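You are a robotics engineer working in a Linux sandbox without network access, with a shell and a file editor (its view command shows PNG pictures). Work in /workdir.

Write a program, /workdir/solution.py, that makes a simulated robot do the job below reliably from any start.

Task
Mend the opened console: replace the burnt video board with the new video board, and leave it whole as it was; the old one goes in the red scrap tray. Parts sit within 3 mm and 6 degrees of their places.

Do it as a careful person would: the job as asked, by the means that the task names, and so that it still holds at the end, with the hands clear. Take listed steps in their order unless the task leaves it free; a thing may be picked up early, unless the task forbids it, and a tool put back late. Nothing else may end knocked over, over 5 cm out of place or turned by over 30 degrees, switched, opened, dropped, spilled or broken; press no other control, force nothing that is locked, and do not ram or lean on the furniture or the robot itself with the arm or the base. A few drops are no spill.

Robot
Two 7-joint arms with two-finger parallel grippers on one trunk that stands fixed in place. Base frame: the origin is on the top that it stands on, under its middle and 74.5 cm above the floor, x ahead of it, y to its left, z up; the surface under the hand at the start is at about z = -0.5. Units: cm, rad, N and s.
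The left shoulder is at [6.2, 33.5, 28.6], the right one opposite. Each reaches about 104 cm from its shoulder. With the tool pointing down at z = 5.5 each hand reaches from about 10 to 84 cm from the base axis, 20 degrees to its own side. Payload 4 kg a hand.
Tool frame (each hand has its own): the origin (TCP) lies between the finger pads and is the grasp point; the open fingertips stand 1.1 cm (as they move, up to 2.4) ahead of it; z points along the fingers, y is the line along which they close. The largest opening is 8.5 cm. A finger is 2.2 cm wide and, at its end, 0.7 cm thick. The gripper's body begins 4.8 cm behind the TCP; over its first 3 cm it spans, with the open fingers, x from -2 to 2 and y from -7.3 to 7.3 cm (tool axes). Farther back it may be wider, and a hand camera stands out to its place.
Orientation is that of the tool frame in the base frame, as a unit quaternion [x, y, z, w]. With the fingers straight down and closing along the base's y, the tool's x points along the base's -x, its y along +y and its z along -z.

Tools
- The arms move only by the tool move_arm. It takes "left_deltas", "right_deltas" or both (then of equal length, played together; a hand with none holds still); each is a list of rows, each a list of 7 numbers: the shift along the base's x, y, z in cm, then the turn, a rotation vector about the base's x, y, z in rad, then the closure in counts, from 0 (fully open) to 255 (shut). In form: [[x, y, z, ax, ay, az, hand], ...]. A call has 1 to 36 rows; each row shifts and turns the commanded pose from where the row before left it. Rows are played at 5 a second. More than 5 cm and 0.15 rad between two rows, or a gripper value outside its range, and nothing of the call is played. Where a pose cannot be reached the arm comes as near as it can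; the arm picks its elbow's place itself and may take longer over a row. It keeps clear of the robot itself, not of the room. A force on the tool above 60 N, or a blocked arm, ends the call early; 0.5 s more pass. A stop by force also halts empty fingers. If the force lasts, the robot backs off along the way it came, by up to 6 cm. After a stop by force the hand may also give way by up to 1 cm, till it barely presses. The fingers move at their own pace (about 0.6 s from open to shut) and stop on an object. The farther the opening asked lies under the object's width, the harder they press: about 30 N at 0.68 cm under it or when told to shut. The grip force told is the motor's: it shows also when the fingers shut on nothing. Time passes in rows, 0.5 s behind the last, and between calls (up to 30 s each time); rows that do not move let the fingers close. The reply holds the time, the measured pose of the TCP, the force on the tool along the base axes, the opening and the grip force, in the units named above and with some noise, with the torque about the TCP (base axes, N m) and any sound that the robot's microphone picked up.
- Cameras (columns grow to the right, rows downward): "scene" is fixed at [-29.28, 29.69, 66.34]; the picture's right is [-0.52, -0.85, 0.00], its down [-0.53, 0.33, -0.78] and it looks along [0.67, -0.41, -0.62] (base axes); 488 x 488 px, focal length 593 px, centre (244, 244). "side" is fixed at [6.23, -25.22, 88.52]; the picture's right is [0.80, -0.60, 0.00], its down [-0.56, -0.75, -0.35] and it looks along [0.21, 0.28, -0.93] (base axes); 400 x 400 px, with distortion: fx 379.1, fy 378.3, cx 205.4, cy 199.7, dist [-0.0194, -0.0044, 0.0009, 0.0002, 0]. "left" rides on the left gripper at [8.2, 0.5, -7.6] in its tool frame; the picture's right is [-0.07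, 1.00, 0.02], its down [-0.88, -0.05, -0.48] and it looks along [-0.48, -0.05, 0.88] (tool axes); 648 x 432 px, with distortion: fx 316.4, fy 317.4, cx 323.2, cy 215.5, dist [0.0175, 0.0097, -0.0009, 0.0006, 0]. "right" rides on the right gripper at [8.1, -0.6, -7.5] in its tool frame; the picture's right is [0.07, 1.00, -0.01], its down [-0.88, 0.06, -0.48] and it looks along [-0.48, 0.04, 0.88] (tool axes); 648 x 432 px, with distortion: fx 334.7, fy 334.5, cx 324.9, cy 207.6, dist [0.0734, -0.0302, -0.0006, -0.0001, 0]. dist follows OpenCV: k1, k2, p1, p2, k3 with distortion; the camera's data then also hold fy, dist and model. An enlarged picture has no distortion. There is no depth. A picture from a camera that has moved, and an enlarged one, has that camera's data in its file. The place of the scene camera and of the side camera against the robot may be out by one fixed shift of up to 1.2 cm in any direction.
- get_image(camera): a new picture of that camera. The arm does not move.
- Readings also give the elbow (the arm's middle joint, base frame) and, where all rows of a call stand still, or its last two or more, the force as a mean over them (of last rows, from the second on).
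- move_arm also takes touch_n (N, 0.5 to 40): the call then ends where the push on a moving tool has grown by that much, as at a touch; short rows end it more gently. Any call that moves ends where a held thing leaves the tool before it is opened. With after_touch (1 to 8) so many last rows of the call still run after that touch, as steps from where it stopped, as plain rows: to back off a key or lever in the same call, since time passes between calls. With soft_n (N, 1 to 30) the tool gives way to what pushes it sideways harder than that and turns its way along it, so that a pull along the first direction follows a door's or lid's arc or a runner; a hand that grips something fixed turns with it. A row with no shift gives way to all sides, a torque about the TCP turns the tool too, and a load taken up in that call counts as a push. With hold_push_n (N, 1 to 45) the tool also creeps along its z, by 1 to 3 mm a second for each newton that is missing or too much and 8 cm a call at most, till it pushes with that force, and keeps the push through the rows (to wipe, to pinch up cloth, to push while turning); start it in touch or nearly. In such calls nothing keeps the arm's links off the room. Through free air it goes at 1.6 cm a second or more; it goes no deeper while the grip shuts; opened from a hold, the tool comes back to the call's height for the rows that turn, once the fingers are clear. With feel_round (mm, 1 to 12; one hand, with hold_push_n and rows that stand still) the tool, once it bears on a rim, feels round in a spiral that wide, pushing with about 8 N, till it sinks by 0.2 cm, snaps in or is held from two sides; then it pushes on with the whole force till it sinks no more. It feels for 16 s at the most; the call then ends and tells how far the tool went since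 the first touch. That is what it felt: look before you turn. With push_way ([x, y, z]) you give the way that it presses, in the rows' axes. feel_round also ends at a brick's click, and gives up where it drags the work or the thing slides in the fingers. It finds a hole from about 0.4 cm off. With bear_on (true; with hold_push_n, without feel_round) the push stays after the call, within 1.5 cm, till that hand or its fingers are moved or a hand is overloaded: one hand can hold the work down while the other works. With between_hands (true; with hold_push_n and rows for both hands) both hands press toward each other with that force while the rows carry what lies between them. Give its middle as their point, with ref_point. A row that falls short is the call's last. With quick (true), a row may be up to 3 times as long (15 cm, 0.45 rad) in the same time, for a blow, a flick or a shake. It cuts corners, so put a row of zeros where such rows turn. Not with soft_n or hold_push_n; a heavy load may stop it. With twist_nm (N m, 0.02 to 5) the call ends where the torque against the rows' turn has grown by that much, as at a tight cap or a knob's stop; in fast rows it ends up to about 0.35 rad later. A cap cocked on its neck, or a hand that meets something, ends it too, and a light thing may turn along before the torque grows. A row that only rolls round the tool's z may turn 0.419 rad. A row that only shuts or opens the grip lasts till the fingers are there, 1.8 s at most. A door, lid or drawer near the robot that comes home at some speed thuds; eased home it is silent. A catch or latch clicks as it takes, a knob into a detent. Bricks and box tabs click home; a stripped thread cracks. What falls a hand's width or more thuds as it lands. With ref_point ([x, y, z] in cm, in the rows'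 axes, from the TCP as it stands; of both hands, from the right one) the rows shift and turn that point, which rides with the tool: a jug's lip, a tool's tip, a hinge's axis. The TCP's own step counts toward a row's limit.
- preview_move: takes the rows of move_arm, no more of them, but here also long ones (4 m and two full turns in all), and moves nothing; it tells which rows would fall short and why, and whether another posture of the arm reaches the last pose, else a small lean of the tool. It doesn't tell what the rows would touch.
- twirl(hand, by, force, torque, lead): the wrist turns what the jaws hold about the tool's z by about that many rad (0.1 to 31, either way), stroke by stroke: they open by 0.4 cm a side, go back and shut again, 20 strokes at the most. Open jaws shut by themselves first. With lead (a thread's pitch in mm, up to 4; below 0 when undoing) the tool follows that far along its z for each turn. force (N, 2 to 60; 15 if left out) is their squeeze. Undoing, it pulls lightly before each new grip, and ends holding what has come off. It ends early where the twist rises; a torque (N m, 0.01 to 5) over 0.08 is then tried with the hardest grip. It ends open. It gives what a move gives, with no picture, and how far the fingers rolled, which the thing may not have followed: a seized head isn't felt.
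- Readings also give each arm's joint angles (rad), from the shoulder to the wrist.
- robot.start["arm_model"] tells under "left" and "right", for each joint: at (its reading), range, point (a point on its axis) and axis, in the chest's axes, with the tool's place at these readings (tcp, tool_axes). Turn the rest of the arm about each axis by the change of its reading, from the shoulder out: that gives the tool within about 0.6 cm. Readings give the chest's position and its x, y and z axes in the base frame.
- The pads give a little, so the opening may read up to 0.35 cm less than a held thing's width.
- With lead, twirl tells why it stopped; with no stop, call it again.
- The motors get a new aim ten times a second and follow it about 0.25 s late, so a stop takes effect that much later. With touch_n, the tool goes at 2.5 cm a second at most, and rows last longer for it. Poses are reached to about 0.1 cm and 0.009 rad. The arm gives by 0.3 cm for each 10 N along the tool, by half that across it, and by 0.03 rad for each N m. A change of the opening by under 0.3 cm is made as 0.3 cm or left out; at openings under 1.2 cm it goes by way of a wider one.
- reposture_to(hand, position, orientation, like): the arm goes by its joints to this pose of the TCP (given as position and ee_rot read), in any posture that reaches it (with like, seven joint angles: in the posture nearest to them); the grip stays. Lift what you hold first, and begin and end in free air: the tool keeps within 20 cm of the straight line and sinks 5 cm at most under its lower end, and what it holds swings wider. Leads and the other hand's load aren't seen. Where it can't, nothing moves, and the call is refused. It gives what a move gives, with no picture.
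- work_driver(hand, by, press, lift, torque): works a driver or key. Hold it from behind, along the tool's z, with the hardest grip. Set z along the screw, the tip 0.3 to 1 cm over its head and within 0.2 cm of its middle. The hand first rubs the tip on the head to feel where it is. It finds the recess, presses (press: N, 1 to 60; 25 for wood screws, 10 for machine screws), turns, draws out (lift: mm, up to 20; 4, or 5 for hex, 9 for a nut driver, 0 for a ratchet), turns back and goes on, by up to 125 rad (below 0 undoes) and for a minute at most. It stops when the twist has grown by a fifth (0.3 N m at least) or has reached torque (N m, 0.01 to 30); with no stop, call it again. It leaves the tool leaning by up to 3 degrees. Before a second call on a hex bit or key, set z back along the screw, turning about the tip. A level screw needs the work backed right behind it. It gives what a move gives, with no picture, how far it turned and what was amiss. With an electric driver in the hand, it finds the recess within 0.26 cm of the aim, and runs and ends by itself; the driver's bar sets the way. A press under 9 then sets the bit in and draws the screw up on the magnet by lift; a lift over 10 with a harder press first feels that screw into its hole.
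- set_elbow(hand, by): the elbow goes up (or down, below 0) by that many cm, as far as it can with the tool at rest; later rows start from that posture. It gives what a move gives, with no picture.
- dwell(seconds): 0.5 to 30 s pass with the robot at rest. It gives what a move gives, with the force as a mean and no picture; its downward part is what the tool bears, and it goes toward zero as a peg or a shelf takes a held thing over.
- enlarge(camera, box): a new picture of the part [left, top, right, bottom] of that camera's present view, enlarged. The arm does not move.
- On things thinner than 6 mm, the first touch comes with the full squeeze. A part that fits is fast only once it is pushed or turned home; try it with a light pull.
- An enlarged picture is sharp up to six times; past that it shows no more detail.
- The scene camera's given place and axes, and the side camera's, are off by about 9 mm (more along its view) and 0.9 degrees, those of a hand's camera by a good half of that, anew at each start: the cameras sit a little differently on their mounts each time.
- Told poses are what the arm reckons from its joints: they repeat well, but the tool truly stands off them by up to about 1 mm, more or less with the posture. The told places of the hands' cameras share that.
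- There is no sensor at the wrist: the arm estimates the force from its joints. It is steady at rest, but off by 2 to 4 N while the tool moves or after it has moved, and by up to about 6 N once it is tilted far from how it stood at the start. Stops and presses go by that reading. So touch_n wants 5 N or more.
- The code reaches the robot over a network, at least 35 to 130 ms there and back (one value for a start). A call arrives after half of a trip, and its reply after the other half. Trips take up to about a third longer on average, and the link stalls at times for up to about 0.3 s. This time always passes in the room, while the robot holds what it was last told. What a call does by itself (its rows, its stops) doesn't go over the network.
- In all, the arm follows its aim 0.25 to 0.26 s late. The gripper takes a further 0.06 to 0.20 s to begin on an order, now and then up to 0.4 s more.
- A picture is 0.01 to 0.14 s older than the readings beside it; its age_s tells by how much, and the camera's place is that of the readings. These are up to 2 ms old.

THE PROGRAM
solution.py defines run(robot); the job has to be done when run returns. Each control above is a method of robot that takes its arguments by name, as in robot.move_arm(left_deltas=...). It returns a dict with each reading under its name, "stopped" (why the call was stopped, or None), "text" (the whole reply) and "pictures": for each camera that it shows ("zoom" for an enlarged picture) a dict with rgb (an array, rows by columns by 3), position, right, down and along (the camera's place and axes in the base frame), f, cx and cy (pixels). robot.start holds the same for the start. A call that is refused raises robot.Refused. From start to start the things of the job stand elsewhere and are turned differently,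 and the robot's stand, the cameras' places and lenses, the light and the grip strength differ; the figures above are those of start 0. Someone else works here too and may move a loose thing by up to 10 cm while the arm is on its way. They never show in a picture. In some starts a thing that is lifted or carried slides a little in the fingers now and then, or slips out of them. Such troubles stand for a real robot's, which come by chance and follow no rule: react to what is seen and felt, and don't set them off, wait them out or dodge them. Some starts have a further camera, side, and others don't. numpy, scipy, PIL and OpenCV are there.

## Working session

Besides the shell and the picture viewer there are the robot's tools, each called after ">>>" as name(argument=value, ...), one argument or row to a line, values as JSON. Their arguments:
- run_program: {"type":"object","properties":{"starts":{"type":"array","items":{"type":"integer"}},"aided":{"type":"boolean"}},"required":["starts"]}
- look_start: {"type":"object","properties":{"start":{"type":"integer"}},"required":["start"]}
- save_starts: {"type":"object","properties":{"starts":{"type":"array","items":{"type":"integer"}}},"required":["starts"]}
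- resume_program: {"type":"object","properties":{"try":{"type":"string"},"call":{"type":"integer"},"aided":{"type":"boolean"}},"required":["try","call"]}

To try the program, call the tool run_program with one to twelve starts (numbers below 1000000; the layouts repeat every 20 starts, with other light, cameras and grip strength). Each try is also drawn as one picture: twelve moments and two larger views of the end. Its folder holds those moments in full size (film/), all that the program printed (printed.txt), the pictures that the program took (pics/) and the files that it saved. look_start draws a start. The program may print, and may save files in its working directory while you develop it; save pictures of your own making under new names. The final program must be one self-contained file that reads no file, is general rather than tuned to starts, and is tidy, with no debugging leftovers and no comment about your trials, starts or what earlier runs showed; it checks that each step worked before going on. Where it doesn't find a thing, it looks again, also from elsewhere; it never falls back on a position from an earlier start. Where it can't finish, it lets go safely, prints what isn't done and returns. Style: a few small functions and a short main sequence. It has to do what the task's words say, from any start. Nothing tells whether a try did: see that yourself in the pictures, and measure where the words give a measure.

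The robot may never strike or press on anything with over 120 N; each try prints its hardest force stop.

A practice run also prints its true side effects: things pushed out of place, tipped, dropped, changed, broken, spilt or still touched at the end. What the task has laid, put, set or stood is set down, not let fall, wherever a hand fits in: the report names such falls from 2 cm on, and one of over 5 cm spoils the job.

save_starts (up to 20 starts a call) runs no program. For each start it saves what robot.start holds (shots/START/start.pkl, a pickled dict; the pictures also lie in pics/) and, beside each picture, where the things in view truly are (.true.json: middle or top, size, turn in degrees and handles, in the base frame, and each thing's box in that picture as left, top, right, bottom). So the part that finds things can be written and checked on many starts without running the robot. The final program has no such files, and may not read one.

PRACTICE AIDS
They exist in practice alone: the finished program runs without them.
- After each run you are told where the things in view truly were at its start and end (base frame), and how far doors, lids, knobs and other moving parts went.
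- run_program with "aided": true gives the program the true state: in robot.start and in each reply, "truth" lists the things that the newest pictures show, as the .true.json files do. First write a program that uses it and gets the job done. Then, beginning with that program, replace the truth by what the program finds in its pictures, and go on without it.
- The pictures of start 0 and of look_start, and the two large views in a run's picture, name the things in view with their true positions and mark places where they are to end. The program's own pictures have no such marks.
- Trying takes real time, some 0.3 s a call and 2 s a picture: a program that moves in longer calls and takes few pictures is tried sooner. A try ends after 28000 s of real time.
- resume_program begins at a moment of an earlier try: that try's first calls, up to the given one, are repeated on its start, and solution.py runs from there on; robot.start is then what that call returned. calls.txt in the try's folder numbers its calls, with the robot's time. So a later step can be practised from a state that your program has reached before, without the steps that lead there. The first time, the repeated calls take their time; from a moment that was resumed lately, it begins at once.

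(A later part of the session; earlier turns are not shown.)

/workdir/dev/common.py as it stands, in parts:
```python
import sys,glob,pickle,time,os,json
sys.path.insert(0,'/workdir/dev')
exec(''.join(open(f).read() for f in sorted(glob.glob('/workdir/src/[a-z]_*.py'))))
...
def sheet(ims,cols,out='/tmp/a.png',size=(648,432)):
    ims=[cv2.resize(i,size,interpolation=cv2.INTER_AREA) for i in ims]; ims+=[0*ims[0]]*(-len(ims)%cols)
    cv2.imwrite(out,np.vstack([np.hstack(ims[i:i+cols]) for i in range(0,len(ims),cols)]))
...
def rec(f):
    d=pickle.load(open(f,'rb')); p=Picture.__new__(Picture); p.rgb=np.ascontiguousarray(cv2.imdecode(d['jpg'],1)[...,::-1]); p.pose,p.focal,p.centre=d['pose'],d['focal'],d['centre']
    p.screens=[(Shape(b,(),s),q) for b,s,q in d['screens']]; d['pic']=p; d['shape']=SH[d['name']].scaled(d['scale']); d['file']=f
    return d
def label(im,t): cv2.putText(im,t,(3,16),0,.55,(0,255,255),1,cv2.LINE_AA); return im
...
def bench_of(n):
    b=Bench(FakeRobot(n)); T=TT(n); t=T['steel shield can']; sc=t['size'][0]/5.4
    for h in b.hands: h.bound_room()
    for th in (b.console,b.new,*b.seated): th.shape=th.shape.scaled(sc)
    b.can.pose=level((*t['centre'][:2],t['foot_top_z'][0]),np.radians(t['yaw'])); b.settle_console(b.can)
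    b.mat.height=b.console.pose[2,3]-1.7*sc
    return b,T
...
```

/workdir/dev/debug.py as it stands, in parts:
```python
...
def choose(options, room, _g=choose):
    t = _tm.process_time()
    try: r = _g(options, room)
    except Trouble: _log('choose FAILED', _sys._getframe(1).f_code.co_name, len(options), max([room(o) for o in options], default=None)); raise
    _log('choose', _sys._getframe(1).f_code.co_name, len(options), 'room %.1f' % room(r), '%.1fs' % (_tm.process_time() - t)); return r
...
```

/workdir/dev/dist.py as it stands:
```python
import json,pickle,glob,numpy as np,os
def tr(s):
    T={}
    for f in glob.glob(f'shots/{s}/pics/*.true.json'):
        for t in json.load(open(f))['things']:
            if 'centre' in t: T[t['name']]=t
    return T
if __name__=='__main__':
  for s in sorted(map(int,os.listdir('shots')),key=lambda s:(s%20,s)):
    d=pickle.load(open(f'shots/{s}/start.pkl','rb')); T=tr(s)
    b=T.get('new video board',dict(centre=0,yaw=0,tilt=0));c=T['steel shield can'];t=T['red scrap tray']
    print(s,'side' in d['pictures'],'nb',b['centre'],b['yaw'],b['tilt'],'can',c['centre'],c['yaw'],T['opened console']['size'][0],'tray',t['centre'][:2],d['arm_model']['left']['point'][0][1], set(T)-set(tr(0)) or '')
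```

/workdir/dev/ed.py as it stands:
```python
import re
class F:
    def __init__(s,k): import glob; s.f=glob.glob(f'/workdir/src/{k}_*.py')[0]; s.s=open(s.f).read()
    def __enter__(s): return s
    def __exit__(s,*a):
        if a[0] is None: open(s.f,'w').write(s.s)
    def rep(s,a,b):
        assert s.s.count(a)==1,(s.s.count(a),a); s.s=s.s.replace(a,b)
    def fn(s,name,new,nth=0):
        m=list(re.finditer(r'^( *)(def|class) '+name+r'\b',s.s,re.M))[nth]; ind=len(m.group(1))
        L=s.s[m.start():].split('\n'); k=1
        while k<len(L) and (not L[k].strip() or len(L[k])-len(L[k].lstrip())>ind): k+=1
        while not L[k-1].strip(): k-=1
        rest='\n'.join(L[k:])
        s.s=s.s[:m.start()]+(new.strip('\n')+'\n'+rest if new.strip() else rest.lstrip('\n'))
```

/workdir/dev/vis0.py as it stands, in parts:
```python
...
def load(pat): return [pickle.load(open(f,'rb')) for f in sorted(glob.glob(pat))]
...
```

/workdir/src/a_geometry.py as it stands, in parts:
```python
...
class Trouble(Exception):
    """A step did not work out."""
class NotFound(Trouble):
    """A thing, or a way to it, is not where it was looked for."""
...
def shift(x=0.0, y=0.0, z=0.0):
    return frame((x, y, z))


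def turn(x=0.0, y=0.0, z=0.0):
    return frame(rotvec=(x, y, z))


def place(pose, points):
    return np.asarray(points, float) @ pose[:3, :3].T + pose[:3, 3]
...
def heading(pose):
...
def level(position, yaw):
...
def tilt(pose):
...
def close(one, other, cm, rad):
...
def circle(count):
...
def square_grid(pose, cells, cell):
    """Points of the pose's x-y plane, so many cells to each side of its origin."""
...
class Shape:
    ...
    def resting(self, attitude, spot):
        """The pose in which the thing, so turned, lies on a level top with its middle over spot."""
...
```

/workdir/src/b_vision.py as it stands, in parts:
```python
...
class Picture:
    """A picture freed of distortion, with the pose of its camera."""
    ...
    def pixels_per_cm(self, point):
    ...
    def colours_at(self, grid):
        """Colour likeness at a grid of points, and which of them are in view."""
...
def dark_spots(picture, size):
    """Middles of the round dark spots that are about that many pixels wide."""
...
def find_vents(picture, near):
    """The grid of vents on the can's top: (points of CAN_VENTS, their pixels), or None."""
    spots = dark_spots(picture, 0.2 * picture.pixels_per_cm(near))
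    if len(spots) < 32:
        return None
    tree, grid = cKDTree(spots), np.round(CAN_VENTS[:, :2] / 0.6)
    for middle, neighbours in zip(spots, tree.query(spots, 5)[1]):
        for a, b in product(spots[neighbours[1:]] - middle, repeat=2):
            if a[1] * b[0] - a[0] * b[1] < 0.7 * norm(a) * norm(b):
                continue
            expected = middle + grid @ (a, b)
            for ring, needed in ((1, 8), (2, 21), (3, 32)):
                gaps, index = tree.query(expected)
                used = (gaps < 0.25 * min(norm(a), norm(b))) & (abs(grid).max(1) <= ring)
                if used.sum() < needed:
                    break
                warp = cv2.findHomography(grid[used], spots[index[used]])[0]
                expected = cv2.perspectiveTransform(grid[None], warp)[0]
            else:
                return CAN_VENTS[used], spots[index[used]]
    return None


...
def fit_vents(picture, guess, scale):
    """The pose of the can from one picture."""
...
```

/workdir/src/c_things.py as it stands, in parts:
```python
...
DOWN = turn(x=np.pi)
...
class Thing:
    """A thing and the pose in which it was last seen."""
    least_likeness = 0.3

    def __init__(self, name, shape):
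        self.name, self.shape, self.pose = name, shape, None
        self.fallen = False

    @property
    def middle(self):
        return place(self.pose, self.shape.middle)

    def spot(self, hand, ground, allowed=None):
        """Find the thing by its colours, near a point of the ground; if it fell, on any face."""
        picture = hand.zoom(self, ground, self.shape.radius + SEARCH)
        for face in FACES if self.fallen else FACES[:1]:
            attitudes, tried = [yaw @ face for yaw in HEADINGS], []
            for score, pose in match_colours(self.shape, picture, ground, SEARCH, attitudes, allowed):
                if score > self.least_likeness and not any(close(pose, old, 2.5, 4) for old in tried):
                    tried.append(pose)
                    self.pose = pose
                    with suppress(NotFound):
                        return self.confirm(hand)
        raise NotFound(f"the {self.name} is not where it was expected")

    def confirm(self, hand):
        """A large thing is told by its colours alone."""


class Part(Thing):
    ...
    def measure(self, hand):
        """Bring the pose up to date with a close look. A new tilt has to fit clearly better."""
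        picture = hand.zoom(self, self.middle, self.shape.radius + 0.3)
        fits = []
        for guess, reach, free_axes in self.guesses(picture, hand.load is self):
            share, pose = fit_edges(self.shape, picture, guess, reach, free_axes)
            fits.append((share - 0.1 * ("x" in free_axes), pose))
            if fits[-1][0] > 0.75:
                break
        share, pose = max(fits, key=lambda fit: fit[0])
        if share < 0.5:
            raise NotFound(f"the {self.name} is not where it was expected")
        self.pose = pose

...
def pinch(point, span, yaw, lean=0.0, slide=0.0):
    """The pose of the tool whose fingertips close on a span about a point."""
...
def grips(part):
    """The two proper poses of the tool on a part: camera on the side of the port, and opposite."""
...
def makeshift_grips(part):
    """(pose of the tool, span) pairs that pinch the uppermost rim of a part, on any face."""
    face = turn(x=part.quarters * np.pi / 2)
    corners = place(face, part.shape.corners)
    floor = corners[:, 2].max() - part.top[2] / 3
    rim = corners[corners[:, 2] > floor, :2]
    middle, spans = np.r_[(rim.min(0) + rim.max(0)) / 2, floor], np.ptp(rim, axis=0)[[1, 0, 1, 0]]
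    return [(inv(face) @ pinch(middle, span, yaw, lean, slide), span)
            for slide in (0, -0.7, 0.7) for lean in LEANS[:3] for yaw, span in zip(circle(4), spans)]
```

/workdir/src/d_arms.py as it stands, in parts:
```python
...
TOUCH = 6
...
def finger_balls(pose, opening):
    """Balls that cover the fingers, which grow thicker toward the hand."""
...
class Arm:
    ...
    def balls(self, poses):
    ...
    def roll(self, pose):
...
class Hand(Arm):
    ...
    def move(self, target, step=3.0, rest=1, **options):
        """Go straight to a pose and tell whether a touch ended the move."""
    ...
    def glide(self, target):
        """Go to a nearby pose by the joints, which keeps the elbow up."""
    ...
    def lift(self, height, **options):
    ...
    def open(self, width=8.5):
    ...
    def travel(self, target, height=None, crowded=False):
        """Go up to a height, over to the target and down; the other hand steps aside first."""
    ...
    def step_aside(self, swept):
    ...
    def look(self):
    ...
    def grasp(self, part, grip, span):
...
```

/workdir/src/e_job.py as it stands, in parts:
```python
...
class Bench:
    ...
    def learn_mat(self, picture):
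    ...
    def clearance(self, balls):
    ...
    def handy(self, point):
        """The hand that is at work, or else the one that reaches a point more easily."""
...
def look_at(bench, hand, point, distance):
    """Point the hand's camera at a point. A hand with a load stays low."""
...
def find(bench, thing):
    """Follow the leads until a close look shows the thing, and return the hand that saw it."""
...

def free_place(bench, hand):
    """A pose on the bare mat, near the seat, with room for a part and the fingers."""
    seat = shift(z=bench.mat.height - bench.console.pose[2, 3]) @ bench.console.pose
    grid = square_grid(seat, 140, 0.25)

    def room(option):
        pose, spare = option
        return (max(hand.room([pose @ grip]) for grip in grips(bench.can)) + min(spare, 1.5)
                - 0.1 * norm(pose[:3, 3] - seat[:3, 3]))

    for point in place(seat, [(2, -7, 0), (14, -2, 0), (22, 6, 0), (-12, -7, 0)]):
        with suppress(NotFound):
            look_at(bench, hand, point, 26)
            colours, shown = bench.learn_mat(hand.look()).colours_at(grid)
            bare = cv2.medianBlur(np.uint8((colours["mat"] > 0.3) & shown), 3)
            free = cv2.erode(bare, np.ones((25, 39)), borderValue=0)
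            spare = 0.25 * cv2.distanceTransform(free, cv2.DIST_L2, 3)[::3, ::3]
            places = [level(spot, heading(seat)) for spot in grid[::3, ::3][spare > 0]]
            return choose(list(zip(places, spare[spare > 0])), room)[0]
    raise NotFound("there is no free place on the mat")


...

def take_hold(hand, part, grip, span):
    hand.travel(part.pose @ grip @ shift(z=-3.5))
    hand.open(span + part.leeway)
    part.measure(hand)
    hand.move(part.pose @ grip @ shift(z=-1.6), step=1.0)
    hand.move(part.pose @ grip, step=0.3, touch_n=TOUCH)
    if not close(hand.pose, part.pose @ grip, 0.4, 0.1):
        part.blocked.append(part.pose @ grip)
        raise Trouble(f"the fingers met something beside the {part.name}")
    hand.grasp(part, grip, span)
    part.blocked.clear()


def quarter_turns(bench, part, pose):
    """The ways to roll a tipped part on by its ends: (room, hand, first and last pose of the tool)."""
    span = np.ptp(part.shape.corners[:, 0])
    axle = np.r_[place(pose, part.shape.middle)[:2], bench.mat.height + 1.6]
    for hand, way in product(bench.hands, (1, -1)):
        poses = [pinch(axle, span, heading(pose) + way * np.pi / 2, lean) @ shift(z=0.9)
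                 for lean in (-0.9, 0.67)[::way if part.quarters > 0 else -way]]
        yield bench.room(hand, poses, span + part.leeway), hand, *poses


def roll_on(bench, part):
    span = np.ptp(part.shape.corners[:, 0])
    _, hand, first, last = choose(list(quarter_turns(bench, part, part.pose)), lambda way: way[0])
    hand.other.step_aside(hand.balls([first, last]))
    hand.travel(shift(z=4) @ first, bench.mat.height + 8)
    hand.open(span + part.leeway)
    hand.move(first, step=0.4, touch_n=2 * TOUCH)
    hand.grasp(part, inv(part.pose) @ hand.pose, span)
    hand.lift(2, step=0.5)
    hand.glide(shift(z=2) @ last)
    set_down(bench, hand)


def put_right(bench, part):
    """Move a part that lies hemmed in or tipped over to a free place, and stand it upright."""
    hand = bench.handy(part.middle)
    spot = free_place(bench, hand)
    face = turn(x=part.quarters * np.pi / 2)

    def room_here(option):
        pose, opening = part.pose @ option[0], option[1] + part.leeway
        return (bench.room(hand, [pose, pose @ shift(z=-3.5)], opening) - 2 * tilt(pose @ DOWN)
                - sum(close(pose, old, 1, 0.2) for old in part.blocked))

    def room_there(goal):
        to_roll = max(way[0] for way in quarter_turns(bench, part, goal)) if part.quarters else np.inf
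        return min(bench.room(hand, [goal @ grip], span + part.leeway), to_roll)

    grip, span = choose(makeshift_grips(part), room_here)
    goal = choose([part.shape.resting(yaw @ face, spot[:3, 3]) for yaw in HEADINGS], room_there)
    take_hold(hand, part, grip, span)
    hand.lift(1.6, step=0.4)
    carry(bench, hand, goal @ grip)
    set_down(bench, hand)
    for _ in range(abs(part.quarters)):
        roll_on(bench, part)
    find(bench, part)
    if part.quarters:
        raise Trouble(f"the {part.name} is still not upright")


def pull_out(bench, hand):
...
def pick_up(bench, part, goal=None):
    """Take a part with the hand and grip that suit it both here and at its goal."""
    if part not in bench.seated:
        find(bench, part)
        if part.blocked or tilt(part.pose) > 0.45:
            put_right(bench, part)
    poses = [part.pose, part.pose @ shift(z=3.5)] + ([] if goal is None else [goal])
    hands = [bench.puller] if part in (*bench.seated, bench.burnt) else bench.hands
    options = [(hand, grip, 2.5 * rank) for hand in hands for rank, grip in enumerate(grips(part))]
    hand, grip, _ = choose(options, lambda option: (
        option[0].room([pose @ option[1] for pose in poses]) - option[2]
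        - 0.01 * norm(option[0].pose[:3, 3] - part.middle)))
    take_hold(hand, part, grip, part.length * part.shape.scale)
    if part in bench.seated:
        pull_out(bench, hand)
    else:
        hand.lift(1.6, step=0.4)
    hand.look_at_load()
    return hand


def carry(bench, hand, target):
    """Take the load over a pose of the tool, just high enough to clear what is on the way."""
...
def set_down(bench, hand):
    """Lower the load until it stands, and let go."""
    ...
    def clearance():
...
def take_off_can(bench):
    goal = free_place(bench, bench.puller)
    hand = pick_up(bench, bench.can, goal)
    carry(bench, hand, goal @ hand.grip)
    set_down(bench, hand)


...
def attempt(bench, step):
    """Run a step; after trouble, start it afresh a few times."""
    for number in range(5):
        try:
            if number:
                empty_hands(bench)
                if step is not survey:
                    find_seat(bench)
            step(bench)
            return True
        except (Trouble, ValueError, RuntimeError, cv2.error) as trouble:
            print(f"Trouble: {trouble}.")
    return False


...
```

```bash
cd /workdir && cp -r src src_025 && cat > /tmp/e.py <<'E'
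import sys; sys.path.insert(0,'/workdir/dev')
from ed import F
with F('c') as f:
    f.rep('''    """(pose of the tool, span) pairs that pinch the uppermost rim of a part, on any face."""''','''    """(pose of the tool, span) pairs that pinch a part along or across, on whatever face it lies."""''')
    f.rep('part.top[2] / 3','0.7 * part.top[2]')
    f.rep('if share < 0.5:','if share < (0.65 if self.quarters else 0.5):')
with F('e') as f:
    f.fn('free_place','''def free_place(bench, hand, room, yaws=(0,)):
    """The pose on the bare mat, near the seat and turned by one of the yaws, with most room."""
    seat = shift(z=bench.mat.height - bench.console.pose[2, 3]) @ bench.console.pose
    grid = square_grid(seat, 140, 0.25)
    for point in place(seat, [(2, -7, 0), (14, -2, 0), (22, 6, 0), (-12, -7, 0)]):
        with suppress(NotFound):
            look_at(bench, hand, point, 26)
            colours, shown = bench.learn_mat(hand.look()).colours_at(grid)
            bare = cv2.medianBlur(np.uint8((colours["mat"] > 0.3) & shown), 3)
            free = cv2.erode(bare, np.ones((25, 39)), borderValue=0)
            spare = 0.25 * cv2.distanceTransform(free, cv2.DIST_L2, 3)
            merit = np.minimum(spare, 1.5) - 0.1 * norm(grid - seat[:3, 3], axis=-1) + 1
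            options = [(level(grid[i, j], heading(seat) + yaw), merit[i, j])
                       for i, j in 3 * np.argwhere(free[::3, ::3]) for yaw in yaws]
            sample = options[::len(options) // 600 + 1]
            return choose(sample, lambda option: room(option[0]) + option[1])[0]
    raise NotFound("there is no free place on the mat")
''')
    f.fn('quarter_turns','''def quarter_turns(bench, part, pose):
    """The ways to roll a tipped part on by its ends: (room, hand, poses of the tool)."""
    span = np.ptp(part.shape.corners[:, 0])
    axle = np.r_[place(pose, part.shape.middle)[:2], bench.mat.height + 1.6]
    for hand, way in product(bench.hands, (1, -1)):
        poses = [pinch(axle, span, heading(pose) + way * np.pi / 2, lean) @ shift(z=0.9)
                 for lean in np.linspace(-0.9, 0.67, 4)[::way if part.quarters > 0 else -way]]
        poses = [shift(z=5) @ poses[0], *poses]
        unwound = np.ptp([hand.roll(pose) for pose in poses]) < 4
        yield bench.room(hand, poses, span + part.leeway) if unwound else -np.inf, hand, poses
''')
    f.fn('roll_on','''def roll_on(bench, part):
    span = np.ptp(part.shape.corners[:, 0])
    _, hand, poses = choose(list(quarter_turns(bench, part, part.pose)), lambda way: way[0])
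    hand.other.step_aside(hand.balls(poses))
    hand.travel(poses[0], bench.mat.height + 9)
    hand.open(span + part.leeway)
    hand.move(poses[1], step=0.4, touch_n=2 * TOUCH)
    hand.grasp(part, inv(part.pose) @ hand.pose, span)
    hand.lift(2, step=0.5)
    hand.glide(shift(z=2) @ poses[-1])
    set_down(bench, hand)
''')
    f.fn('put_right','''def put_right(bench, part):
    """Move a part that lies hemmed in or tipped over to a free place, and stand it upright."""
    hand = bench.handy(part.middle)

    def room_here(option):
        pose, opening = part.pose @ option[0], option[1] + part.leeway
        return (bench.room(hand, [pose, pose @ shift(z=-3.5)], opening) - 2 * tilt(pose @ DOWN)
                - 3 * sum(close(pose, old, 0.5, 0.2) for old in part.blocked))

    def room_there(spot):
        goal = part.shape.resting(spot @ part.face, spot[:3, 3])
        room = bench.room(hand, [goal @ grip], span + part.leeway)
        if part.quarters and room > 0:
            return max(way[0] for way in quarter_turns(bench, part, goal))
        return room if room > 0 else -np.inf

    grip, span = choose(makeshift_grips(part), room_here)
    spot = free_place(bench, hand, room_there, circle(23))
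    take_hold(hand, part, grip, span)
    hand.lift(1.6, step=0.4)
    carry(bench, hand, part.shape.resting(spot @ part.face, spot[:3, 3]) @ grip)
    set_down(bench, hand)
    for _ in range(abs(part.quarters)):
        roll_on(bench, part)
    find(bench, part)
    if part.quarters:
        raise Trouble(f"the {part.name} is still not upright")
''')
    f.rep('''    if part not in bench.seated:
        find(bench, part)
        if part.blocked or tilt(part.pose) > 0.45:
''','''    span = part.length * part.shape.scale
    if part not in bench.seated:
        find(bench, part)
        fingers = finger_balls(part.pose @ grips(part)[0], span + part.leeway)
        if part.blocked or tilt(part.pose) > 0.45 or bench.clearance(fingers) < -0.1:
''')
    f.rep("take_hold(hand, part, grip, part.length * part.shape.scale)","take_hold(hand, part, grip, span)")
    f.rep('''    goal = free_place(bench, bench.puller)
    hand = pick_up(bench, bench.can, goal)
''','''    hand, ways = bench.puller, grips(bench.can)
    goal = free_place(bench, hand, lambda spot: max(hand.room([spot @ grip]) for grip in ways))
    hand = pick_up(bench, bench.can, goal)
''')
    f.rep('''            with suppress(NotFound):
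                carry(bench, hand, free_place(bench, hand) @ hand.grip)
''','''            grip = grips(hand.load)[0]
            with suppress(NotFound):
                spot = free_place(bench, hand, lambda spot: hand.room([spot @ grip]), circle(2))
                carry(bench, hand, spot @ grip)
''')
    f.rep("for number in range(5):","for number in range(8):")
with F('c') as f:
    f.rep('''    @property
    def top(self):''','''    @property
    def face(self):
        return turn(x=self.quarters * np.pi / 2)

    @property
    def top(self):''')
    f.rep('''    face = turn(x=part.quarters * np.pi / 2)
    corners = place(face, part.shape.corners)''','''    corners = place(part.face, part.shape.corners)''')
    f.rep("[(inv(face) @ pinch","[(inv(part.face) @ pinch")
E
python /tmp/e.py
cat > dev/r4.py <<'E'
from common import *
# clearance of the proper grip for every loose part that was taken without touching
import re
for f in sorted(glob.glob('runs/02[0-5]_start*/log.txt'))+['runs/018_start7/log.txt']:
    L=open(f).read().split('\n'); n=int(f.split('start')[1].split('/')[0]); b=None; out=[]
    for i,l in enumerate(L):
        m=re.search(r'> take_hold \w+ (\w+)',l)
        if not m or 'put_right' in L[i-1]: continue
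        nxt=[x for x in L[i:i+40] if 'MEASURE' in x or 'TROUBLE in take_hold' in x]
        k=int(nxt[0].split()[0]); g=f'{os.path.dirname(f)}/{k:03d}_measure_{m.group(1)}.pkl'
        if not os.path.exists(g): continue
        d=pickle.load(open(g,'rb'))
        if d['err']!='None': continue
        b=b or bench_of(n)[0]; p={'new':b.new,'burnt':b.burnt,'shield':b.can}[m.group(1)]; p.pose=d['after']
        c=b.clearance(finger_balls(p.pose@grips(p)[0],p.length*p.shape.scale+p.leeway))
        met=any('met something' in x and int(x.split()[0])<k+4 for x in nxt)
        if c<.25 or met: out.append('%s %.2f%s'%(m.group(1),c,' MET' if met else ''))
    if out: print(f[5:-8],out)
E
python dev/r4.py
```

```text
020_start17 ['burnt -0.34']
020_start20 ['burnt -0.34', 'burnt -0.35']
020_start21 ['burnt -0.35']
020_start22 ['burnt -0.33']
020_start23 ['burnt -0.35']
020_start24 ['burnt -0.35', 'burnt -0.06']
020_start25 ['burnt -0.35']
020_start27 ['burnt -0.35']
020_start31 ['burnt -0.35']
020_start38 ['burnt -0.35']
020_start51 ['burnt -0.35']
021_start26 ['burnt -0.35']
022_start28 ['burnt -0.35', 'new -0.04', 'new -0.19 MET', 'new -0.17 MET', 'new -0.16 MET']
022_start29 ['burnt -0.35', 'new -0.10 MET', 'new -0.09 MET', 'new -0.08 MET', 'new -0.10 MET']
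022_start30 ['burnt -0.35', 'burnt -0.19', 'new -0.16 MET', 'new -0.18 MET', 'new -0.21 MET', 'new -0.09 MET']
022_start32 ['burnt -0.35', 'burnt -0.15 MET', 'burnt -0.15']
022_start33 ['burnt -0.35', 'burnt -0.35']
022_start34 ['burnt -0.33', 'burnt -0.13']
022_start35 ['burnt -0.35', 'burnt -0.35']
022_start36 ['burnt -0.28', 'burnt -0.35']
023_start35 ['burnt -0.35', 'burnt -0.35']
024_start35 ['burnt -0.35', 'burnt -0.35']
025_start28 ['burnt -0.35', 'new -0.28 MET']
025_start29 ['burnt -0.35', 'burnt -0.35']
025_start30 ['burnt -0.33', 'burnt -0.35', 'new -0.35 MET']
025_start32 ['burnt -0.35']
025_start33 ['burnt -0.35']
025_start34 ['burnt -0.33', 'new 0.33 MET']
025_start36 ['burnt -0.30', 'burnt -0.06']
025_start37 ['burnt -0.28', 'new -0.35 MET']
025_start39 ['burnt -0.35', 'new -0.35']
025_start40 ['burnt -0.27', 'burnt -0.35']
025_start41 ['burnt -0.35']
025_start58 ['burnt -0.35', 'burnt -0.20', 'new -0.28 MET', 'new -0.10 MET']
018_start7 ['burnt -0.35']
```

```bash
cd /workdir && cat > /tmp/e.py <<'E'
import sys; sys.path.insert(0,'/workdir/dev')
from ed import F
with F('e') as f:
    f.rep('''    span = part.length * part.shape.scale
    if part not in bench.seated:
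        find(bench, part)
        fingers = finger_balls(part.pose @ grips(part)[0], span + part.leeway)
        if part.blocked or tilt(part.pose) > 0.45 or bench.clearance(fingers) < -0.1:
''','''    if part not in bench.seated:
        find(bench, part)
        if part.blocked or tilt(part.pose) > 0.45:
''')
    f.rep("""    take_hold(hand, part, grip, span)
    if part in""","""    take_hold(hand, part, grip, part.length * part.shape.scale)
    if part in""")
E
python /tmp/e.py; grep -B8 -m1 "TROUBLE" runs/025_start32/log.txt | sed 's/  */ /g' | cut -c1-170; echo; awk '$1>=414 && $1<=470' runs/025_start39/log.txt | grep -v "repo\|choose\|match" | awk '!/move/ || /stopped/' | sed 's/  */ /g' | cut -c1-170 | head -30
```

```text
 29 35.2 repo r dq 0.02 -> [30.53, -10.51, 9.71] F [0.7, -0.4, -0.5] w 8.51 q357 [-0.02 -0.29 2.43] 
 30 36.8 repo r dq 0.01 -> [30.54, -10.51, 9.75] F [0.6, -0.5, -0.6] w 8.51 q357 [-0. -0. 2.42] 
 31 42.2 repo r dq 0.03 -> [28.63, -9.6, 9.7] F [0.8, -0.2, -0.2] w 8.51 q357 [-0.02 0.01 0.85] 
 32 43.3 repo r dq 0.00 -> [28.55, -9.59, 8.06] F [1.0, 0.8, 0.9] w 8.51 q357 [0. 0.15 0.84] 
 33 44.3 move r [ 0.05 -0. 0.03] -> [28.58, -9.62, 8.09] F [1.3, 0.6, 1.0] w 8.51 q357 [0. 0.15 0.84] 
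 35 45.5 repo r dq 0.03 -> [28.58, -9.63, 9.76] F [1.0, 1.4, -0.4] w 8.51 q357 [-0.03 0.02 0.83] 
 36 48.6 repo r dq 0.02 -> [27.62, -8.83, 9.65] F [1.8, -0.2, 0.5] w 8.51 q357 [ 0.02 -0.02 0.04] 
 37 49.6 move r [ 0.05 -0. 0.03] -> [27.7, -8.88, 9.66] F [1.4, 0.3, 0.2] w 8.51 q357 [ 0.02 -0.01 0.02] 
 38 49.6 TROUBLE in calibrate the shield can is not where it was expected

414 532.4 MEASURE socket [27.46 -6.12 2.35] y-97.9 t0.0 => [27.47 -6.10 2.29] y-97.9 t0.0 [0.99]
415 532.4 MEASURE new board [29.77 -6.51 5.00] y-97.6 t0.4 => [29.81 -6.52 4.77] y-97.6 t2.4 [0.69 0.7 0.86] TRUE d [-0.02 -0.01 0.08] y -98.0 t 1
416 534.2 move r [-2.2 0.37 -0.03] -> [28.25, -6.17, 7.93] F [-0.1, -0.5, -1.1] w 2.23 q357 [-0.04 -0.03 2.18] stopped in row 4 (right hand): the held thing left the tool
416 534.2 TROUBLE in line_up the new board is not between the fingers
416 534.2 TROUBLE in enter_seat the new board is not between the fingers
416 534.2 TROUBLE in fit the new board is not between the fingers
416 534.2 > empty_hands
418 536.7 > find_seat
418 536.7 > find console
423 542.4 SPOT console [27.47 -6.10 2.29] y-97.9 t0.0 => [27.31 -5.84 2.42] y-100.0 t0.0 [] TRUE d [ 0.1 -0.01 0.01] y -98.0 t 0
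428 547.6 MEASURE socket [27.47 -6.10 2.29] y-97.9 t0.0 => [27.36 -6.07 2.59] y-97.8 t0.0 [0.59 0.58 0.59 0.3 0.46 0.26 0.39 0.35 0.33 0.29 0.29 0.4 0.48 0.26 0.3 0.37 0.
428 547.6 > fit new board
428 547.6 > pick_up new board
428 547.6 > find new board
433 551.5 MEASURE new board [28.42 -6.19 2.59] y-100.0 t0.0 => [28.03 -6.19 3.05] y-97.8 t18.2 [0.42 0.43 0.55 0.18 0.35 0.27 0.44 0.82 0.82 0.55 0.54 0.5 0.41 0.82 0.82 
434 551.5 SPOT new board [27.48 -6.05 4.78] y-97.9 t0.1 => [28.03 -6.19 3.05] y-97.8 t18.2 [0.42 0.43 0.55 0.18 0.35 0.27 0.44 0.82 0.82 0.55 0.54 0.5 0.41 0.82 0.82 0.44
434 551.5 > take_hold left new board
448 575.5 MEASURE new board [28.03 -6.19 3.05] y-97.8 t18.2 => [28.07 -6.14 3.12] y-97.8 t18.2 [0.9] TRUE d [-0.01 0.03 0.1 ] y -98.0 t 19
453 582.1 MEASURE new board [28.05 -6.13 4.74] y-98.2 t18.1 => [28.03 -6.10 4.76] y-98.3 t18.1 [0.79] TRUE d [-0.05 0.07 0.14] y -98.0 t 19
453 582.1 > enter_seat left
453 582.1 > line_up left
453 582.1 > carry left
457 586.5 MEASURE socket [27.36 -6.07 2.59] y-97.8 t0.0 => [27.49 -6.08 2.41] y-97.9 t0.0 [0.99]
458 586.5 MEASURE new board [29.62 -6.38 5.17] y-97.8 t0.1 => [29.64 -6.37 5.15] y-97.8 t0.1 [0.79] TRUE d [-0.06 0.02 0.06] y -97.0 t 1
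461 589.4 MEASURE new board [27.47 -6.04 3.75] y-97.8 t0.1 => [27.42 -6.03 3.76] y-97.8 t0.1 [0.81] TRUE d [-0.08 -0.03 0.07] y -97.0 t 1
462 592.5 move l [ 0.07 -0.04 -1.54] -> [28.16, -6.2, 5.89] F [-1.5, 0.1, 0.1] w 3.4 q357 [-0.04 0.04 2.19] stopped in row 12 (left hand): the force on the tool changed b
463 592.5 MEASURE new board [27.48 -6.12 3.00] y-97.9 t0.3 => [27.50 -6.12 2.99] y-97.8 t0.2 [0.75 0.75 0.75 0.75 0.75 0.75 0.49 0.51 0.48 0.47 0.36 0.26 0.35] TRUE d [-0
```

```bash
cd /workdir && ls runs/025_start32/pics | head -30; sed -n 30,40p runs/025_start32/calls.txt | cut -c1-150
```

```text
000_left.json
000_left.png
000_right.json
000_right.png
000_scene.json
000_scene.png
000_side.json
000_side.png
001_scene.json
001_scene.png
002_side.json
002_side.png
003_left.json
003_left.png
004_right.json
004_right.png
020_zoom.json
020_zoom.png
021_right.json
021_right.png
026_zoom.json
026_zoom.png
033_zoom.json
033_zoom.png
041_zoom.json
041_zoom.png
046_zoom.json
046_zoom.png
054_zoom.json
054_zoom.png
30 36.8 s reposture_to
31 42.2 s reposture_to
32 43.3 s reposture_to
33 44.3 s move_arm
34 44.3 s enlarge
35 45.5 s reposture_to
36 48.6 s reposture_to
37 49.6 s move_arm
38 49.7 s enlarge
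39 50.7 s move_arm
40 52.1 s move_arm
```

```bash
cd /workdir && cat > dev/r5.py <<'E'
from common import *
def load(f):
    d=json.load(open(f[:-4]+'.json')); d['rgb']=cv2.imread(f)[...,::-1]; return Picture(d)
ims=[]
for k in (26,33,41,46):
    p=load(f'runs/025_start32/pics/{k:03d}_zoom.png'); near=np.array([28.6,-8.2,4.5])
    sp=dark_spots(p,0.2*p.pixels_per_cm(near)); r=find_vents(p,near)
    im=p.rgb[...,::-1].copy()
    for u in sp: cv2.circle(im,tuple(u.astype(int)),3,(255,0,255),-1)
    ims.append(label(im,f'{k} {len(sp)} {r is not None and len(r[0])}'))
sheet(ims,2)
E
python dev/r5.py
```

```text
(no output)
```

View /tmp/a.png

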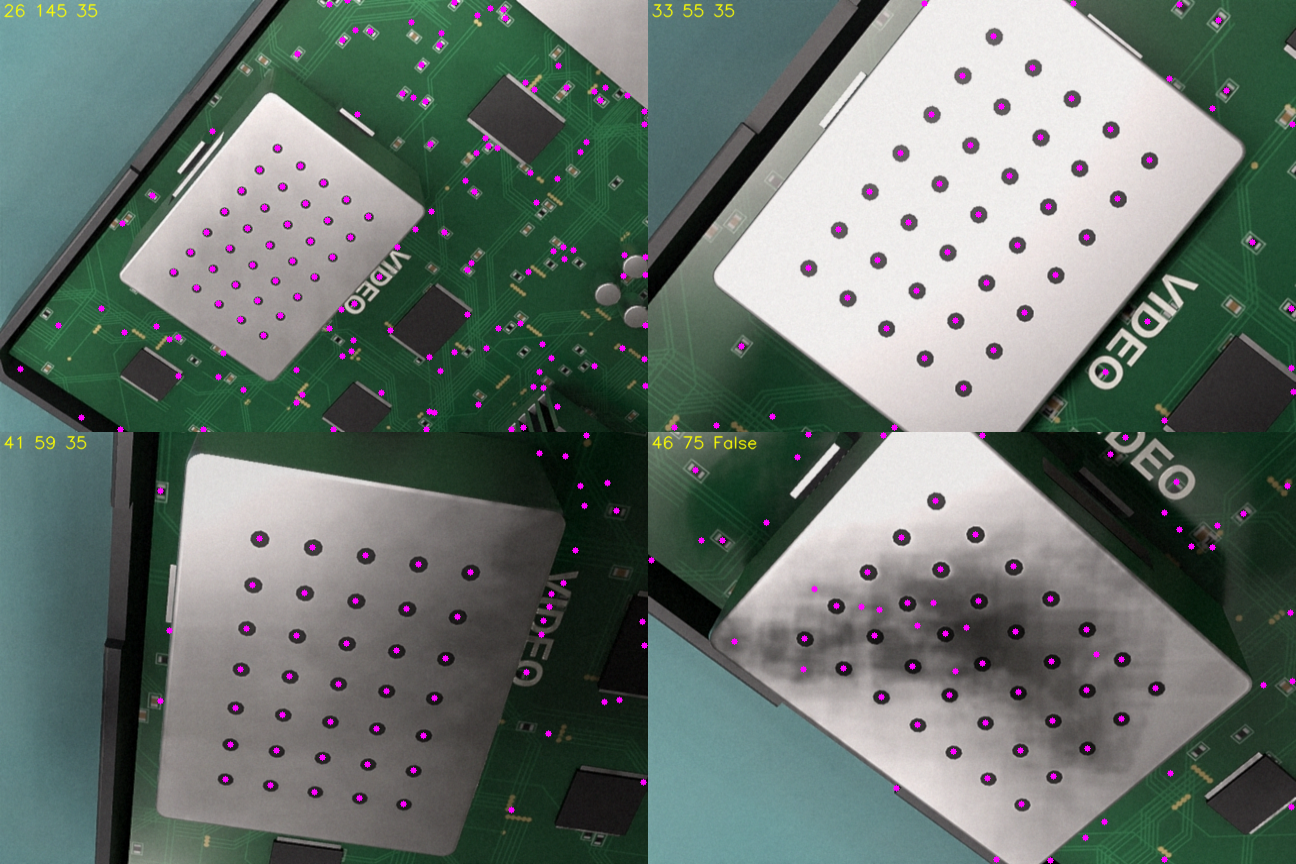

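```bash
cd /workdir && sed -i 's/tree.query(spots, 5)\[1\]/tree.query(spots, 10)[1]/' src/b_vision.py && cat > dev/r6.py <<'E'
from common import *
def load(f):
    d=json.load(open(f[:-4]+'.json')); d['rgb']=cv2.imread(f)[...,::-1]; return Picture(d)
p=load('runs/025_start32/pics/046_zoom.png'); print(len(find_vents(p,np.array([28.6,-8.2,4.5]))[0]))
T=[];bad=0
for f in sorted(glob.glob('runs/02[045]*/*_shield.pkl'))[::2]:
    d=rec(f); t=d['truth']
    if d['err']!='None' or tilt(d['after'])>.7: continue
    t0=time.time()
    try: q=fit_vents(d['pic'],d['after'],d['scale']); ok=close(q,d['after'],.1,.02)
    except NotFound: ok=False
    T.append(time.time()-t0)
    if not ok: print(f)
print(len(T),np.mean(T),max(T))
E
python dev/r6.py; sh dev/build.sh dev/drop.py
```

```text
35
118 0.05067370301586086 0.12809228897094727
 1409 total
```

>>> run_program(
  starts=[41,58],
  aided=true,
)

```text
start 41: the program ran to its end; ended at 1026 s after 756 calls; force stops 0; side effects: none; picture: runs/026_start41/film.png
truly, at the start (base frame, cm): new video board middle [41.5, -25.7, 0.8], turned 135.0 degrees; steel shield can middle [30.3, -10.5, 3.0], turned -102.0 degrees; red scrap tray top [40.7, 15.1, 0.4], turned -101.0 degrees; video board leaflet middle [62.3, -14.5, 12.5], turned -101.0 degrees; opened console middle [37.4, -6.5, 2.7], turned -102.0 degrees; teal job board middle [35.4, -7.7, 0.1], turned -101.0 degrees; red scrap tray middle [40.7, 15.1, 1.2], turned 79.0 degrees
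truly, at the end (base frame, cm): new video board middle [30.3, -10.4, 2.9], turned -102.0 degrees; steel shield can middle [30.3, -10.4, 3.0], turned -102.0 degrees; burnt video board middle [39.9, 14.9, 1.2], turned -72.0 degrees; red scrap tray top [40.7, 15.1, 0.4], turned -101.0 degrees; opened console middle [37.4, -6.5, 2.7], turned -102.0 degrees; teal job board middle [35.4, -7.7, 0.1], turned -101.0 degrees; video board leaflet middle [62.3, -14.5, 12.5], turned -101.0 degrees; red scrap tray middle [40.7, 15.1, 1.2], turned 79.0 degrees
Trouble: the burnt board is not between the fingers.
Trouble: the new board is not where it was expected.
Trouble: the new board is not between the fingers.
Trouble: the new board is not between the fingers.
Trouble: the shield can is not between the fingers.
Trouble: the shield can is not between the fingers.
The console is mended.
calls 756 real 997 s cpu 49

start 58: the program ran to its end; ended at 962 s after 682 calls; force stops 0; side effects: none; picture: runs/026_start58/film.png
truly, at the start (base frame, cm): new video board middle [34.9, 0.6, 1.3], turned 9.0 degrees; steel shield can middle [41.3, 16.6, 3.4], turned -152.0 degrees; red scrap tray top [66.6, 25.1, 1.0], turned 102.0 degrees; video board leaflet middle [59.4, -9.9, 13.1], turned -147.0 degrees; opened console middle [48.4, 13.7, 3.1], turned -152.0 degrees; teal job board middle [43.0, 12.1, 0.6], turned -146.0 degrees; red scrap tray middle [66.6, 25.1, 1.9], turned -78.0 degrees
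truly, at the end (base frame, cm): new video board middle [40.6, 17.0, 3.3], turned -152.0 degrees; steel shield can middle [40.6, 17.0, 3.4], turned -153.0 degrees; burnt video board middle [66.0, 25.7, 1.7], turned -127.0 degrees; red scrap tray top [66.6, 25.2, 1.0], turned 102.0 degrees; opened console middle [47.7, 14.2, 3.1], turned -153.0 degrees; teal job board middle [43.0, 12.1, 0.6], turned -146.0 degrees; red scrap tray middle [66.6, 25.2, 1.9], turned -78.0 degrees; video board leaflet middle [59.4, -9.9, 13.1], turned -147.0 degrees
Trouble: the burnt board is not between the fingers.
Trouble: the new board is not between the fingers.
Trouble: the new board is not between the fingers.
Trouble: the shield can is not where it was expected.
Trouble: the shield can is not between the fingers.
Trouble: the shield can is not between the fingers.
The console is mended.
calls 682 real 962 s cpu 36
```

```bash
cd /workdir && for s in 58 41; do echo == $s; grep -E "DROP|TROUBLE in (take_hold|put_right|roll_on|set_down|carry|free)|put_right|roll_on|choose free|FAILED|REFUSED|out of reach|SPOT console" runs/026_start$s/log.txt | sed 's/  */ /g' | cut -c1-165 | uniq; done
```

```text
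== 58
 10 23.4 SPOT console None => [41.61 15.14 1.70] y-150.0 t0.0 [] TRUE d [ 0.49 -1.16 -0.65] y -152.0 t 0
 72 103.9 choose free_place 57 room 5.0 0.0s
152 234.6 DROP burnt board after 2.6 console xyz [-2.73 0.39 2.48] landed [-2.7 1.15 1.08] tilt 17
160 245.1 SPOT console [40.48 16.96 2.42] y-152.3 t0.0 => [40.36 16.67 2.31] y-150.0 t0.0 [] TRUE d [-0.09 -0.13 -0.04] y -153.0 t 0
256 363.1 DROP new board after 1.7 console xyz [11.13 10.99 2.49] landed [11.16 10.96 -0.99] tilt 0
268 376.9 SPOT console [40.52 16.98 2.29] y-152.4 t0.0 => [40.40 16.67 2.31] y-150.0 t0.0 [] TRUE d [-0.06 -0.12 -0.04] y -153.0 t 0
308 430.1 DROP new board after 1.6 console xyz [ 9.88 10.16 2.52] landed [9.71 9.6 0.12] tilt 34
320 445.8 SPOT console [40.47 17.00 2.28] y-152.4 t0.0 => [40.35 16.69 2.31] y-150.0 t0.0 [] TRUE d [-0.11 -0.11 -0.04] y -153.0 t 0
337 467.1 > put_right new board
337 467.1 choose put_right 36 room 2.7 0.0s
342 472.9 choose free_place 403 room 4.7 0.2s
427 606.7 TROUBLE in take_hold the shield can is not where it was expected
434 614.6 SPOT console [40.62 16.96 2.28] y-152.6 t0.0 => [40.50 16.63 2.31] y-150.0 t0.0 [] TRUE d [ 0.04 -0.16 -0.04] y -153.0 t 0
461 643.0 DROP shield can after 6.2 console xyz [-2.14 -2.67 2.54] landed [-2.16 -9.54 -0.71] tilt 180
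469 653.2 SPOT console [40.53 17.05 2.41] y-152.3 t0.0 => [40.42 16.77 2.31] y-150.0 t0.0 [] TRUE d [-0.03 -0.03 -0.04] y -153.0 t 0
500 676.4 > put_right shield can
500 676.4 choose put_right 36 room 3.4 0.0s
504 680.4 choose free_place 483 room -0.8 2.4s
525 728.2 > roll_on shield can
525 728.2 choose roll_on 4 room -0.2 0.0s
552 775.7 > roll_on shield can
552 775.7 choose roll_on 4 room -0.2 0.0s
618 883.8 DROP shield can after 5.3 console xyz [12.48 -2.96 2.54] landed [12.46 -3.01 -0.72] tilt 0
628 895.5 SPOT console [40.53 17.03 2.42] y-152.3 t0.0 => [40.42 16.75 2.31] y-150.0 t0.0 [] TRUE d [-0.03 -0.05 -0.04] y -153.0 t 0
== 41
 11 11.3 SPOT console None => [31.72 -10.18 1.70] y-100.0 t0.0 [] TRUE d [ 0.99 0.21 -0.25] y -102.0 t 0
 67 82.1 choose free_place 83 room 5.7 0.0s
149 201.9 DROP burnt board after 5.3 console xyz [-4.97 1.11 2.49] landed [-4.96 1.29 1.15] tilt 14
163 220.3 SPOT console [30.23 -10.50 1.85] y-101.8 t0.0 => [30.35 -10.72 1.78] y-100.0 t0.0 [] TRUE d [ 0.05 -0.07 -0.12] y -102.0 t 0
249 321.4 TROUBLE in take_hold the new board is not where it was expected
264 341.4 SPOT console [30.27 -10.51 1.84] y-101.9 t0.0 => [30.40 -9.98 1.78] y-100.0 t0.0 [] TRUE d [ 0.1 0.67 -0.12] y -102.0 t 0
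319 411.5 DROP new board after 8.6 console xyz [11.49 7.27 2.56] landed [11.54 7.98 -0.55] tilt 14
329 424.8 SPOT console [30.26 -10.47 1.85] y-101.8 t0.0 => [30.38 -10.70 1.78] y-100.0 t0.0 [] TRUE d [ 0.09 -0.05 -0.12] y -102.0 t 0
360 459.4 DROP new board after 6.5 console xyz [5.44 5.51 4.29] landed [5.6 5.5 1.03] tilt 6
375 479.2 SPOT console [30.28 -10.48 1.87] y-101.9 t0.0 => [30.41 -10.72 1.78] y-100.0 t0.0 [] TRUE d [ 0.11 -0.07 -0.12] y -102.0 t 0
449 579.9 DROP shield can after 3.5 console xyz [ 0.28 -3.78 2.66] landed [ 0.6 -9.87 -0.59] tilt 180
465 599.2 SPOT console [30.28 -10.44 1.79] y-101.8 t0.0 => [31.17 -10.67 1.78] y-100.0 t0.0 [] TRUE d [ 0.87 -0.02 -0.12] y -102.0 t 0
478 608.4 > put_right shield can
478 608.4 choose put_right 36 room 3.5 0.0s
482 613.4 choose free_place 573 room 1.1 2.4s
498 652.2 > roll_on shield can
498 652.2 choose roll_on 4 room 0.8 0.0s
524 697.1 > roll_on shield can
524 697.1 choose roll_on 4 room 1.2 0.0s
576 777.0 DROP shield can after 5.9 console xyz [ 4.83 -3.68 2.62] landed [ 7.25 -9.61 -0.76] tilt 180
594 800.6 SPOT console [30.25 -10.48 1.96] y-102.4 t0.0 => [30.42 -10.79 1.78] y-100.0 t0.0 [] TRUE d [ 0.12 -0.14 -0.12] y -102.0 t 0
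634 831.5 > put_right shield can
634 831.5 choose put_right 36 room 3.4 0.0s
638 835.6 choose free_place 518 room -0.6 2.4s
656 867.5 > roll_on shield can
656 867.5 choose roll_on 4 room -1.3 0.0s
681 910.6 > roll_on shield can
681 910.6 choose roll_on 4 room -2.8 0.0s
```

```bash
cd /workdir && awk '$1>=76 && $1<=150' runs/026_start58/log.txt | grep -v "repo\|match" | sed 's/  */ /g; s/q357 \[[^]]*\]//; s/stopped in row/TOUCH/' | cut -c1-150 | head -75
```

```text
 76 116.2 move l [0. 0. 0.] -> [41.38, 16.49, 8.85] F [0.4, -1.5, 2.7] w 6.83  
 77 116.2 MEASURE shield can [41.35 16.54 2.31] y-152.4 t0.0 => [41.27 16.54 2.34] y-152.2 t0.2 [] TRUE d [-0.03 -0.06 -0.02] y -152.0 t 0
 78 117.7 move l [-0.12 0.06 -1.96] -> [41.18, 16.54, 6.83] F [-0.1, -1.7, 3.6] w 6.83  
 79 119.7 move l [ 0.09 -0. -1.51] -> [41.34, 16.58, 5.36] F [0.2, -0.5, 1.6] w 6.83  
 80 121.5 move l [0. 0. 0.] -> [41.32, 16.53, 5.39] F [-2.3, -0.7, 1.7] w 5.37  heard: pop
 80 121.5 > pull_out left
 80 121.5 > bracing_poses right
 80 121.5 choose bracing_poses 288 room 1.4 0.3s
 81 123.7 move r [0. 0. 0.] -> [18.8, -7.71, 14.63] F [-0.4, -0.3, -0.2] w 0.0  
 86 134.1 move r [-0.01 -0.02 -0.01] -> [41.27, -2.96, 13.17] F [0.8, 0.5, 1.3] w 0.0  
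 89 140.7 move r [-0.19 1.69 -2.51] -> [39.69, 10.55, 5.67] F [0.1, -0.4, 0.3] w 0.0  
 90 143.2 move r [ 0. 0. -1.8] -> [39.7, 10.58, 4.9] F [-0.5, 1.0, 1.1] w 0.0  TOUCH 10 (right hand): the force on the tool changed by as much as was 
 91 145.6 move r [0. 0. 0.] -> [39.71, 10.57, 4.87] F [-7.1, -9.9, 37.4] w 0.0  
 92 147.0 move l [0. 0. 0.3] -> [41.29, 16.55, 5.39] F [1.2, 0.0, -6.5] w 5.37  heard: snap
 93 148.2 move l [-0.04 0.01 -0.31] -> [41.28, 16.56, 5.38] F [0.0, 0.6, 0.9] w 5.37  
 94 149.8 move l [0. 0. 1.81] -> [41.28, 16.57, 5.38] F [0.4, 0.3, 0.8] w 5.37  TOUCH 4 (left hand): the force on the tool changed by as much as was a
 95 152.0 move r [0. 0. 3.5] -> [39.72, 10.54, 6.36] F [-1.1, 1.5, -0.5] w 0.0  
 96 153.2 move r [ 0.17 -1.66 1.86] -> [39.85, 8.88, 8.21] F [-1.7, 1.2, -1.5] w 0.0  
 99 158.1 MEASURE shield can [41.27 16.57 2.41] y-152.1 t0.2 => [41.29 16.61 2.32] y-152.2 t0.1 [] TRUE d [-0.01 0.01 -0.04] y -152.0 t 0
 99 158.1 > carry left
103 162.7 move l [ 0.03 -0.03 0.03] -> [46.03, 28.01, 8.04] F [-0.4, -1.9, 0.7] w 5.37  
103 162.7 > set_down left
104 168.1 move l [ 0. 0. -5.3] -> [46.08, 28.0, 3.72] F [-0.6, -1.6, 2.5] w 5.37  TOUCH 24 (left hand): the force on the tool changed by as much as wa
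105 169.7 move l [0. 0. 0.] -> [46.09, 28.0, 3.71] F [-0.4, -1.6, 1.8] w 6.75  
106 171.2 move l [-0.01 0. 3. ] -> [46.07, 28.01, 6.74] F [-0.3, -0.7, 0.0] w 6.75  
106 171.2 > scrap_burnt_board
106 171.2 > find scrap tray
110 171.2 choose best_view 48 room 3.8 0.0s
114 178.2 move l [-0. -0.03 0.09] -> [65.58, 28.66, 15.07] F [-0.4, -0.4, 1.3] w 6.75  
115 179.9 move l [0. 0. 0.] -> [65.58, 28.66, 15.07] F [-0.5, -0.4, 1.2] w 8.53  
116 179.9 SPOT scrap tray None => [66.65 25.14 0.62] y-80.0 t0.0 [] TRUE d [ 0.05 0.04 -0.08] y -78.0 t 0
116 179.9 > pick_up burnt board
116 179.9 choose pick_up 2 room 3.0 0.0s
116 179.9 > take_hold left burnt board
121 186.7 move l [-0.02 0.01 -0.02] -> [41.59, 15.96, 9.05] F [-0.7, 0.0, 3.0] w 8.53  
122 188.5 move l [0. 0. 0.] -> [41.59, 15.96, 9.05] F [-0.6, 0.0, 3.0] w 4.16  
123 188.5 MEASURE burnt board [41.27 16.54 2.64] y-152.2 t0.0 => [40.48 16.96 2.72] y-152.3 t1.3 [0.37 0.27 0.36 0.37 0.21 0.54 0.27 0.8 0.84 0.84 0.5
124 191.4 move l [-0.78 0.34 -1.85] -> [40.75, 16.27, 7.14] F [-0.2, -0.2, 2.6] w 4.16  
125 193.3 move l [ 0.05 0.06 -1.54] -> [40.78, 16.37, 5.6] F [-0.5, -1.0, 2.8] w 4.16  
126 195.2 move l [0. 0. 0.] -> [40.78, 16.36, 5.62] F [-2.9, -1.4, 2.2] w 3.21  
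126 195.2 > pull_out left
126 195.2 > bracing_poses right
126 195.2 choose bracing_poses 288 room 1.5 0.3s
128 199.3 move r [-0.03 -0. 0.04] -> [44.77, -1.39, 13.25] F [-0.3, 0.7, -0.2] w 0.0  
131 205.3 move r [-0.74 1.78 -2.3 ] -> [39.42, 10.95, 5.65] F [-1.1, 0.4, -1.6] w 0.0  
132 207.8 move r [ 0. 0. -1.8] -> [39.38, 10.92, 4.89] F [-1.1, 0.0, -0.2] w 0.0  TOUCH 9 (right hand): the force on the tool changed by as much as wa
133 210.2 move r [0. 0. 0.] -> [39.4, 10.91, 4.85] F [-8.0, -11.5, 37.1] w 0.0  
134 211.6 move l [0. 0. 0.3] -> [40.79, 16.38, 5.61] F [1.3, -1.6, -7.3] w 3.21  
135 213.1 move l [ 0.03 -0.01 0.3 ] -> [40.8, 16.39, 5.61] F [2.4, -2.3, -15.0] w 3.21  
136 214.7 move l [ 0.05 -0.03 0.3 ] -> [40.8, 16.39, 5.61] F [0.6, 0.1, -22.9] w 3.21  
137 216.3 move l [0.02 0.02 0.3 ] -> [40.8, 16.4, 5.61] F [1.3, 0.2, -27.5] w 3.21  
138 217.9 move l [0.03 0.02 0.3 ] -> [40.91, 16.35, 7.09] F [0.7, -1.2, 1.1] w 3.21  heard: pop
139 218.9 move l [-0.02 -0.02 -0.02] -> [40.89, 16.36, 7.07] F [0.7, -1.1, 1.1] w 3.21  
140 220.1 move l [0. 0. 0.35] -> [40.89, 16.36, 7.38] F [-0.1, -0.8, 0.2] w 3.21  
141 222.3 move r [0. 0. 3.5] -> [39.4, 10.92, 6.18] F [-0.9, 1.6, -2.0] w 0.0  
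142 223.6 move r [ 0.74 -1.78 1.79] -> [40.15, 9.11, 7.98] F [0.1, 0.1, -1.1] w 0.0  
146 228.8 MEASURE burnt board [40.57 17.01 4.46] y-152.7 t1.3 => [40.57 17.00 4.42] y-152.5 t1.3 [0.68 0.67 0.67 0.67 0.65 0.67 0.53 0.63 0.52 0.65 0.
146 228.8 choose carry_over_tray 24 room 3.7 0.0s
146 228.8 > carry left
150 233.2 move l [-0.01 -0.01 0.03] -> [43.38, 17.26, 7.85] F [0.8, -1.8, 1.2] w 3.21  
```

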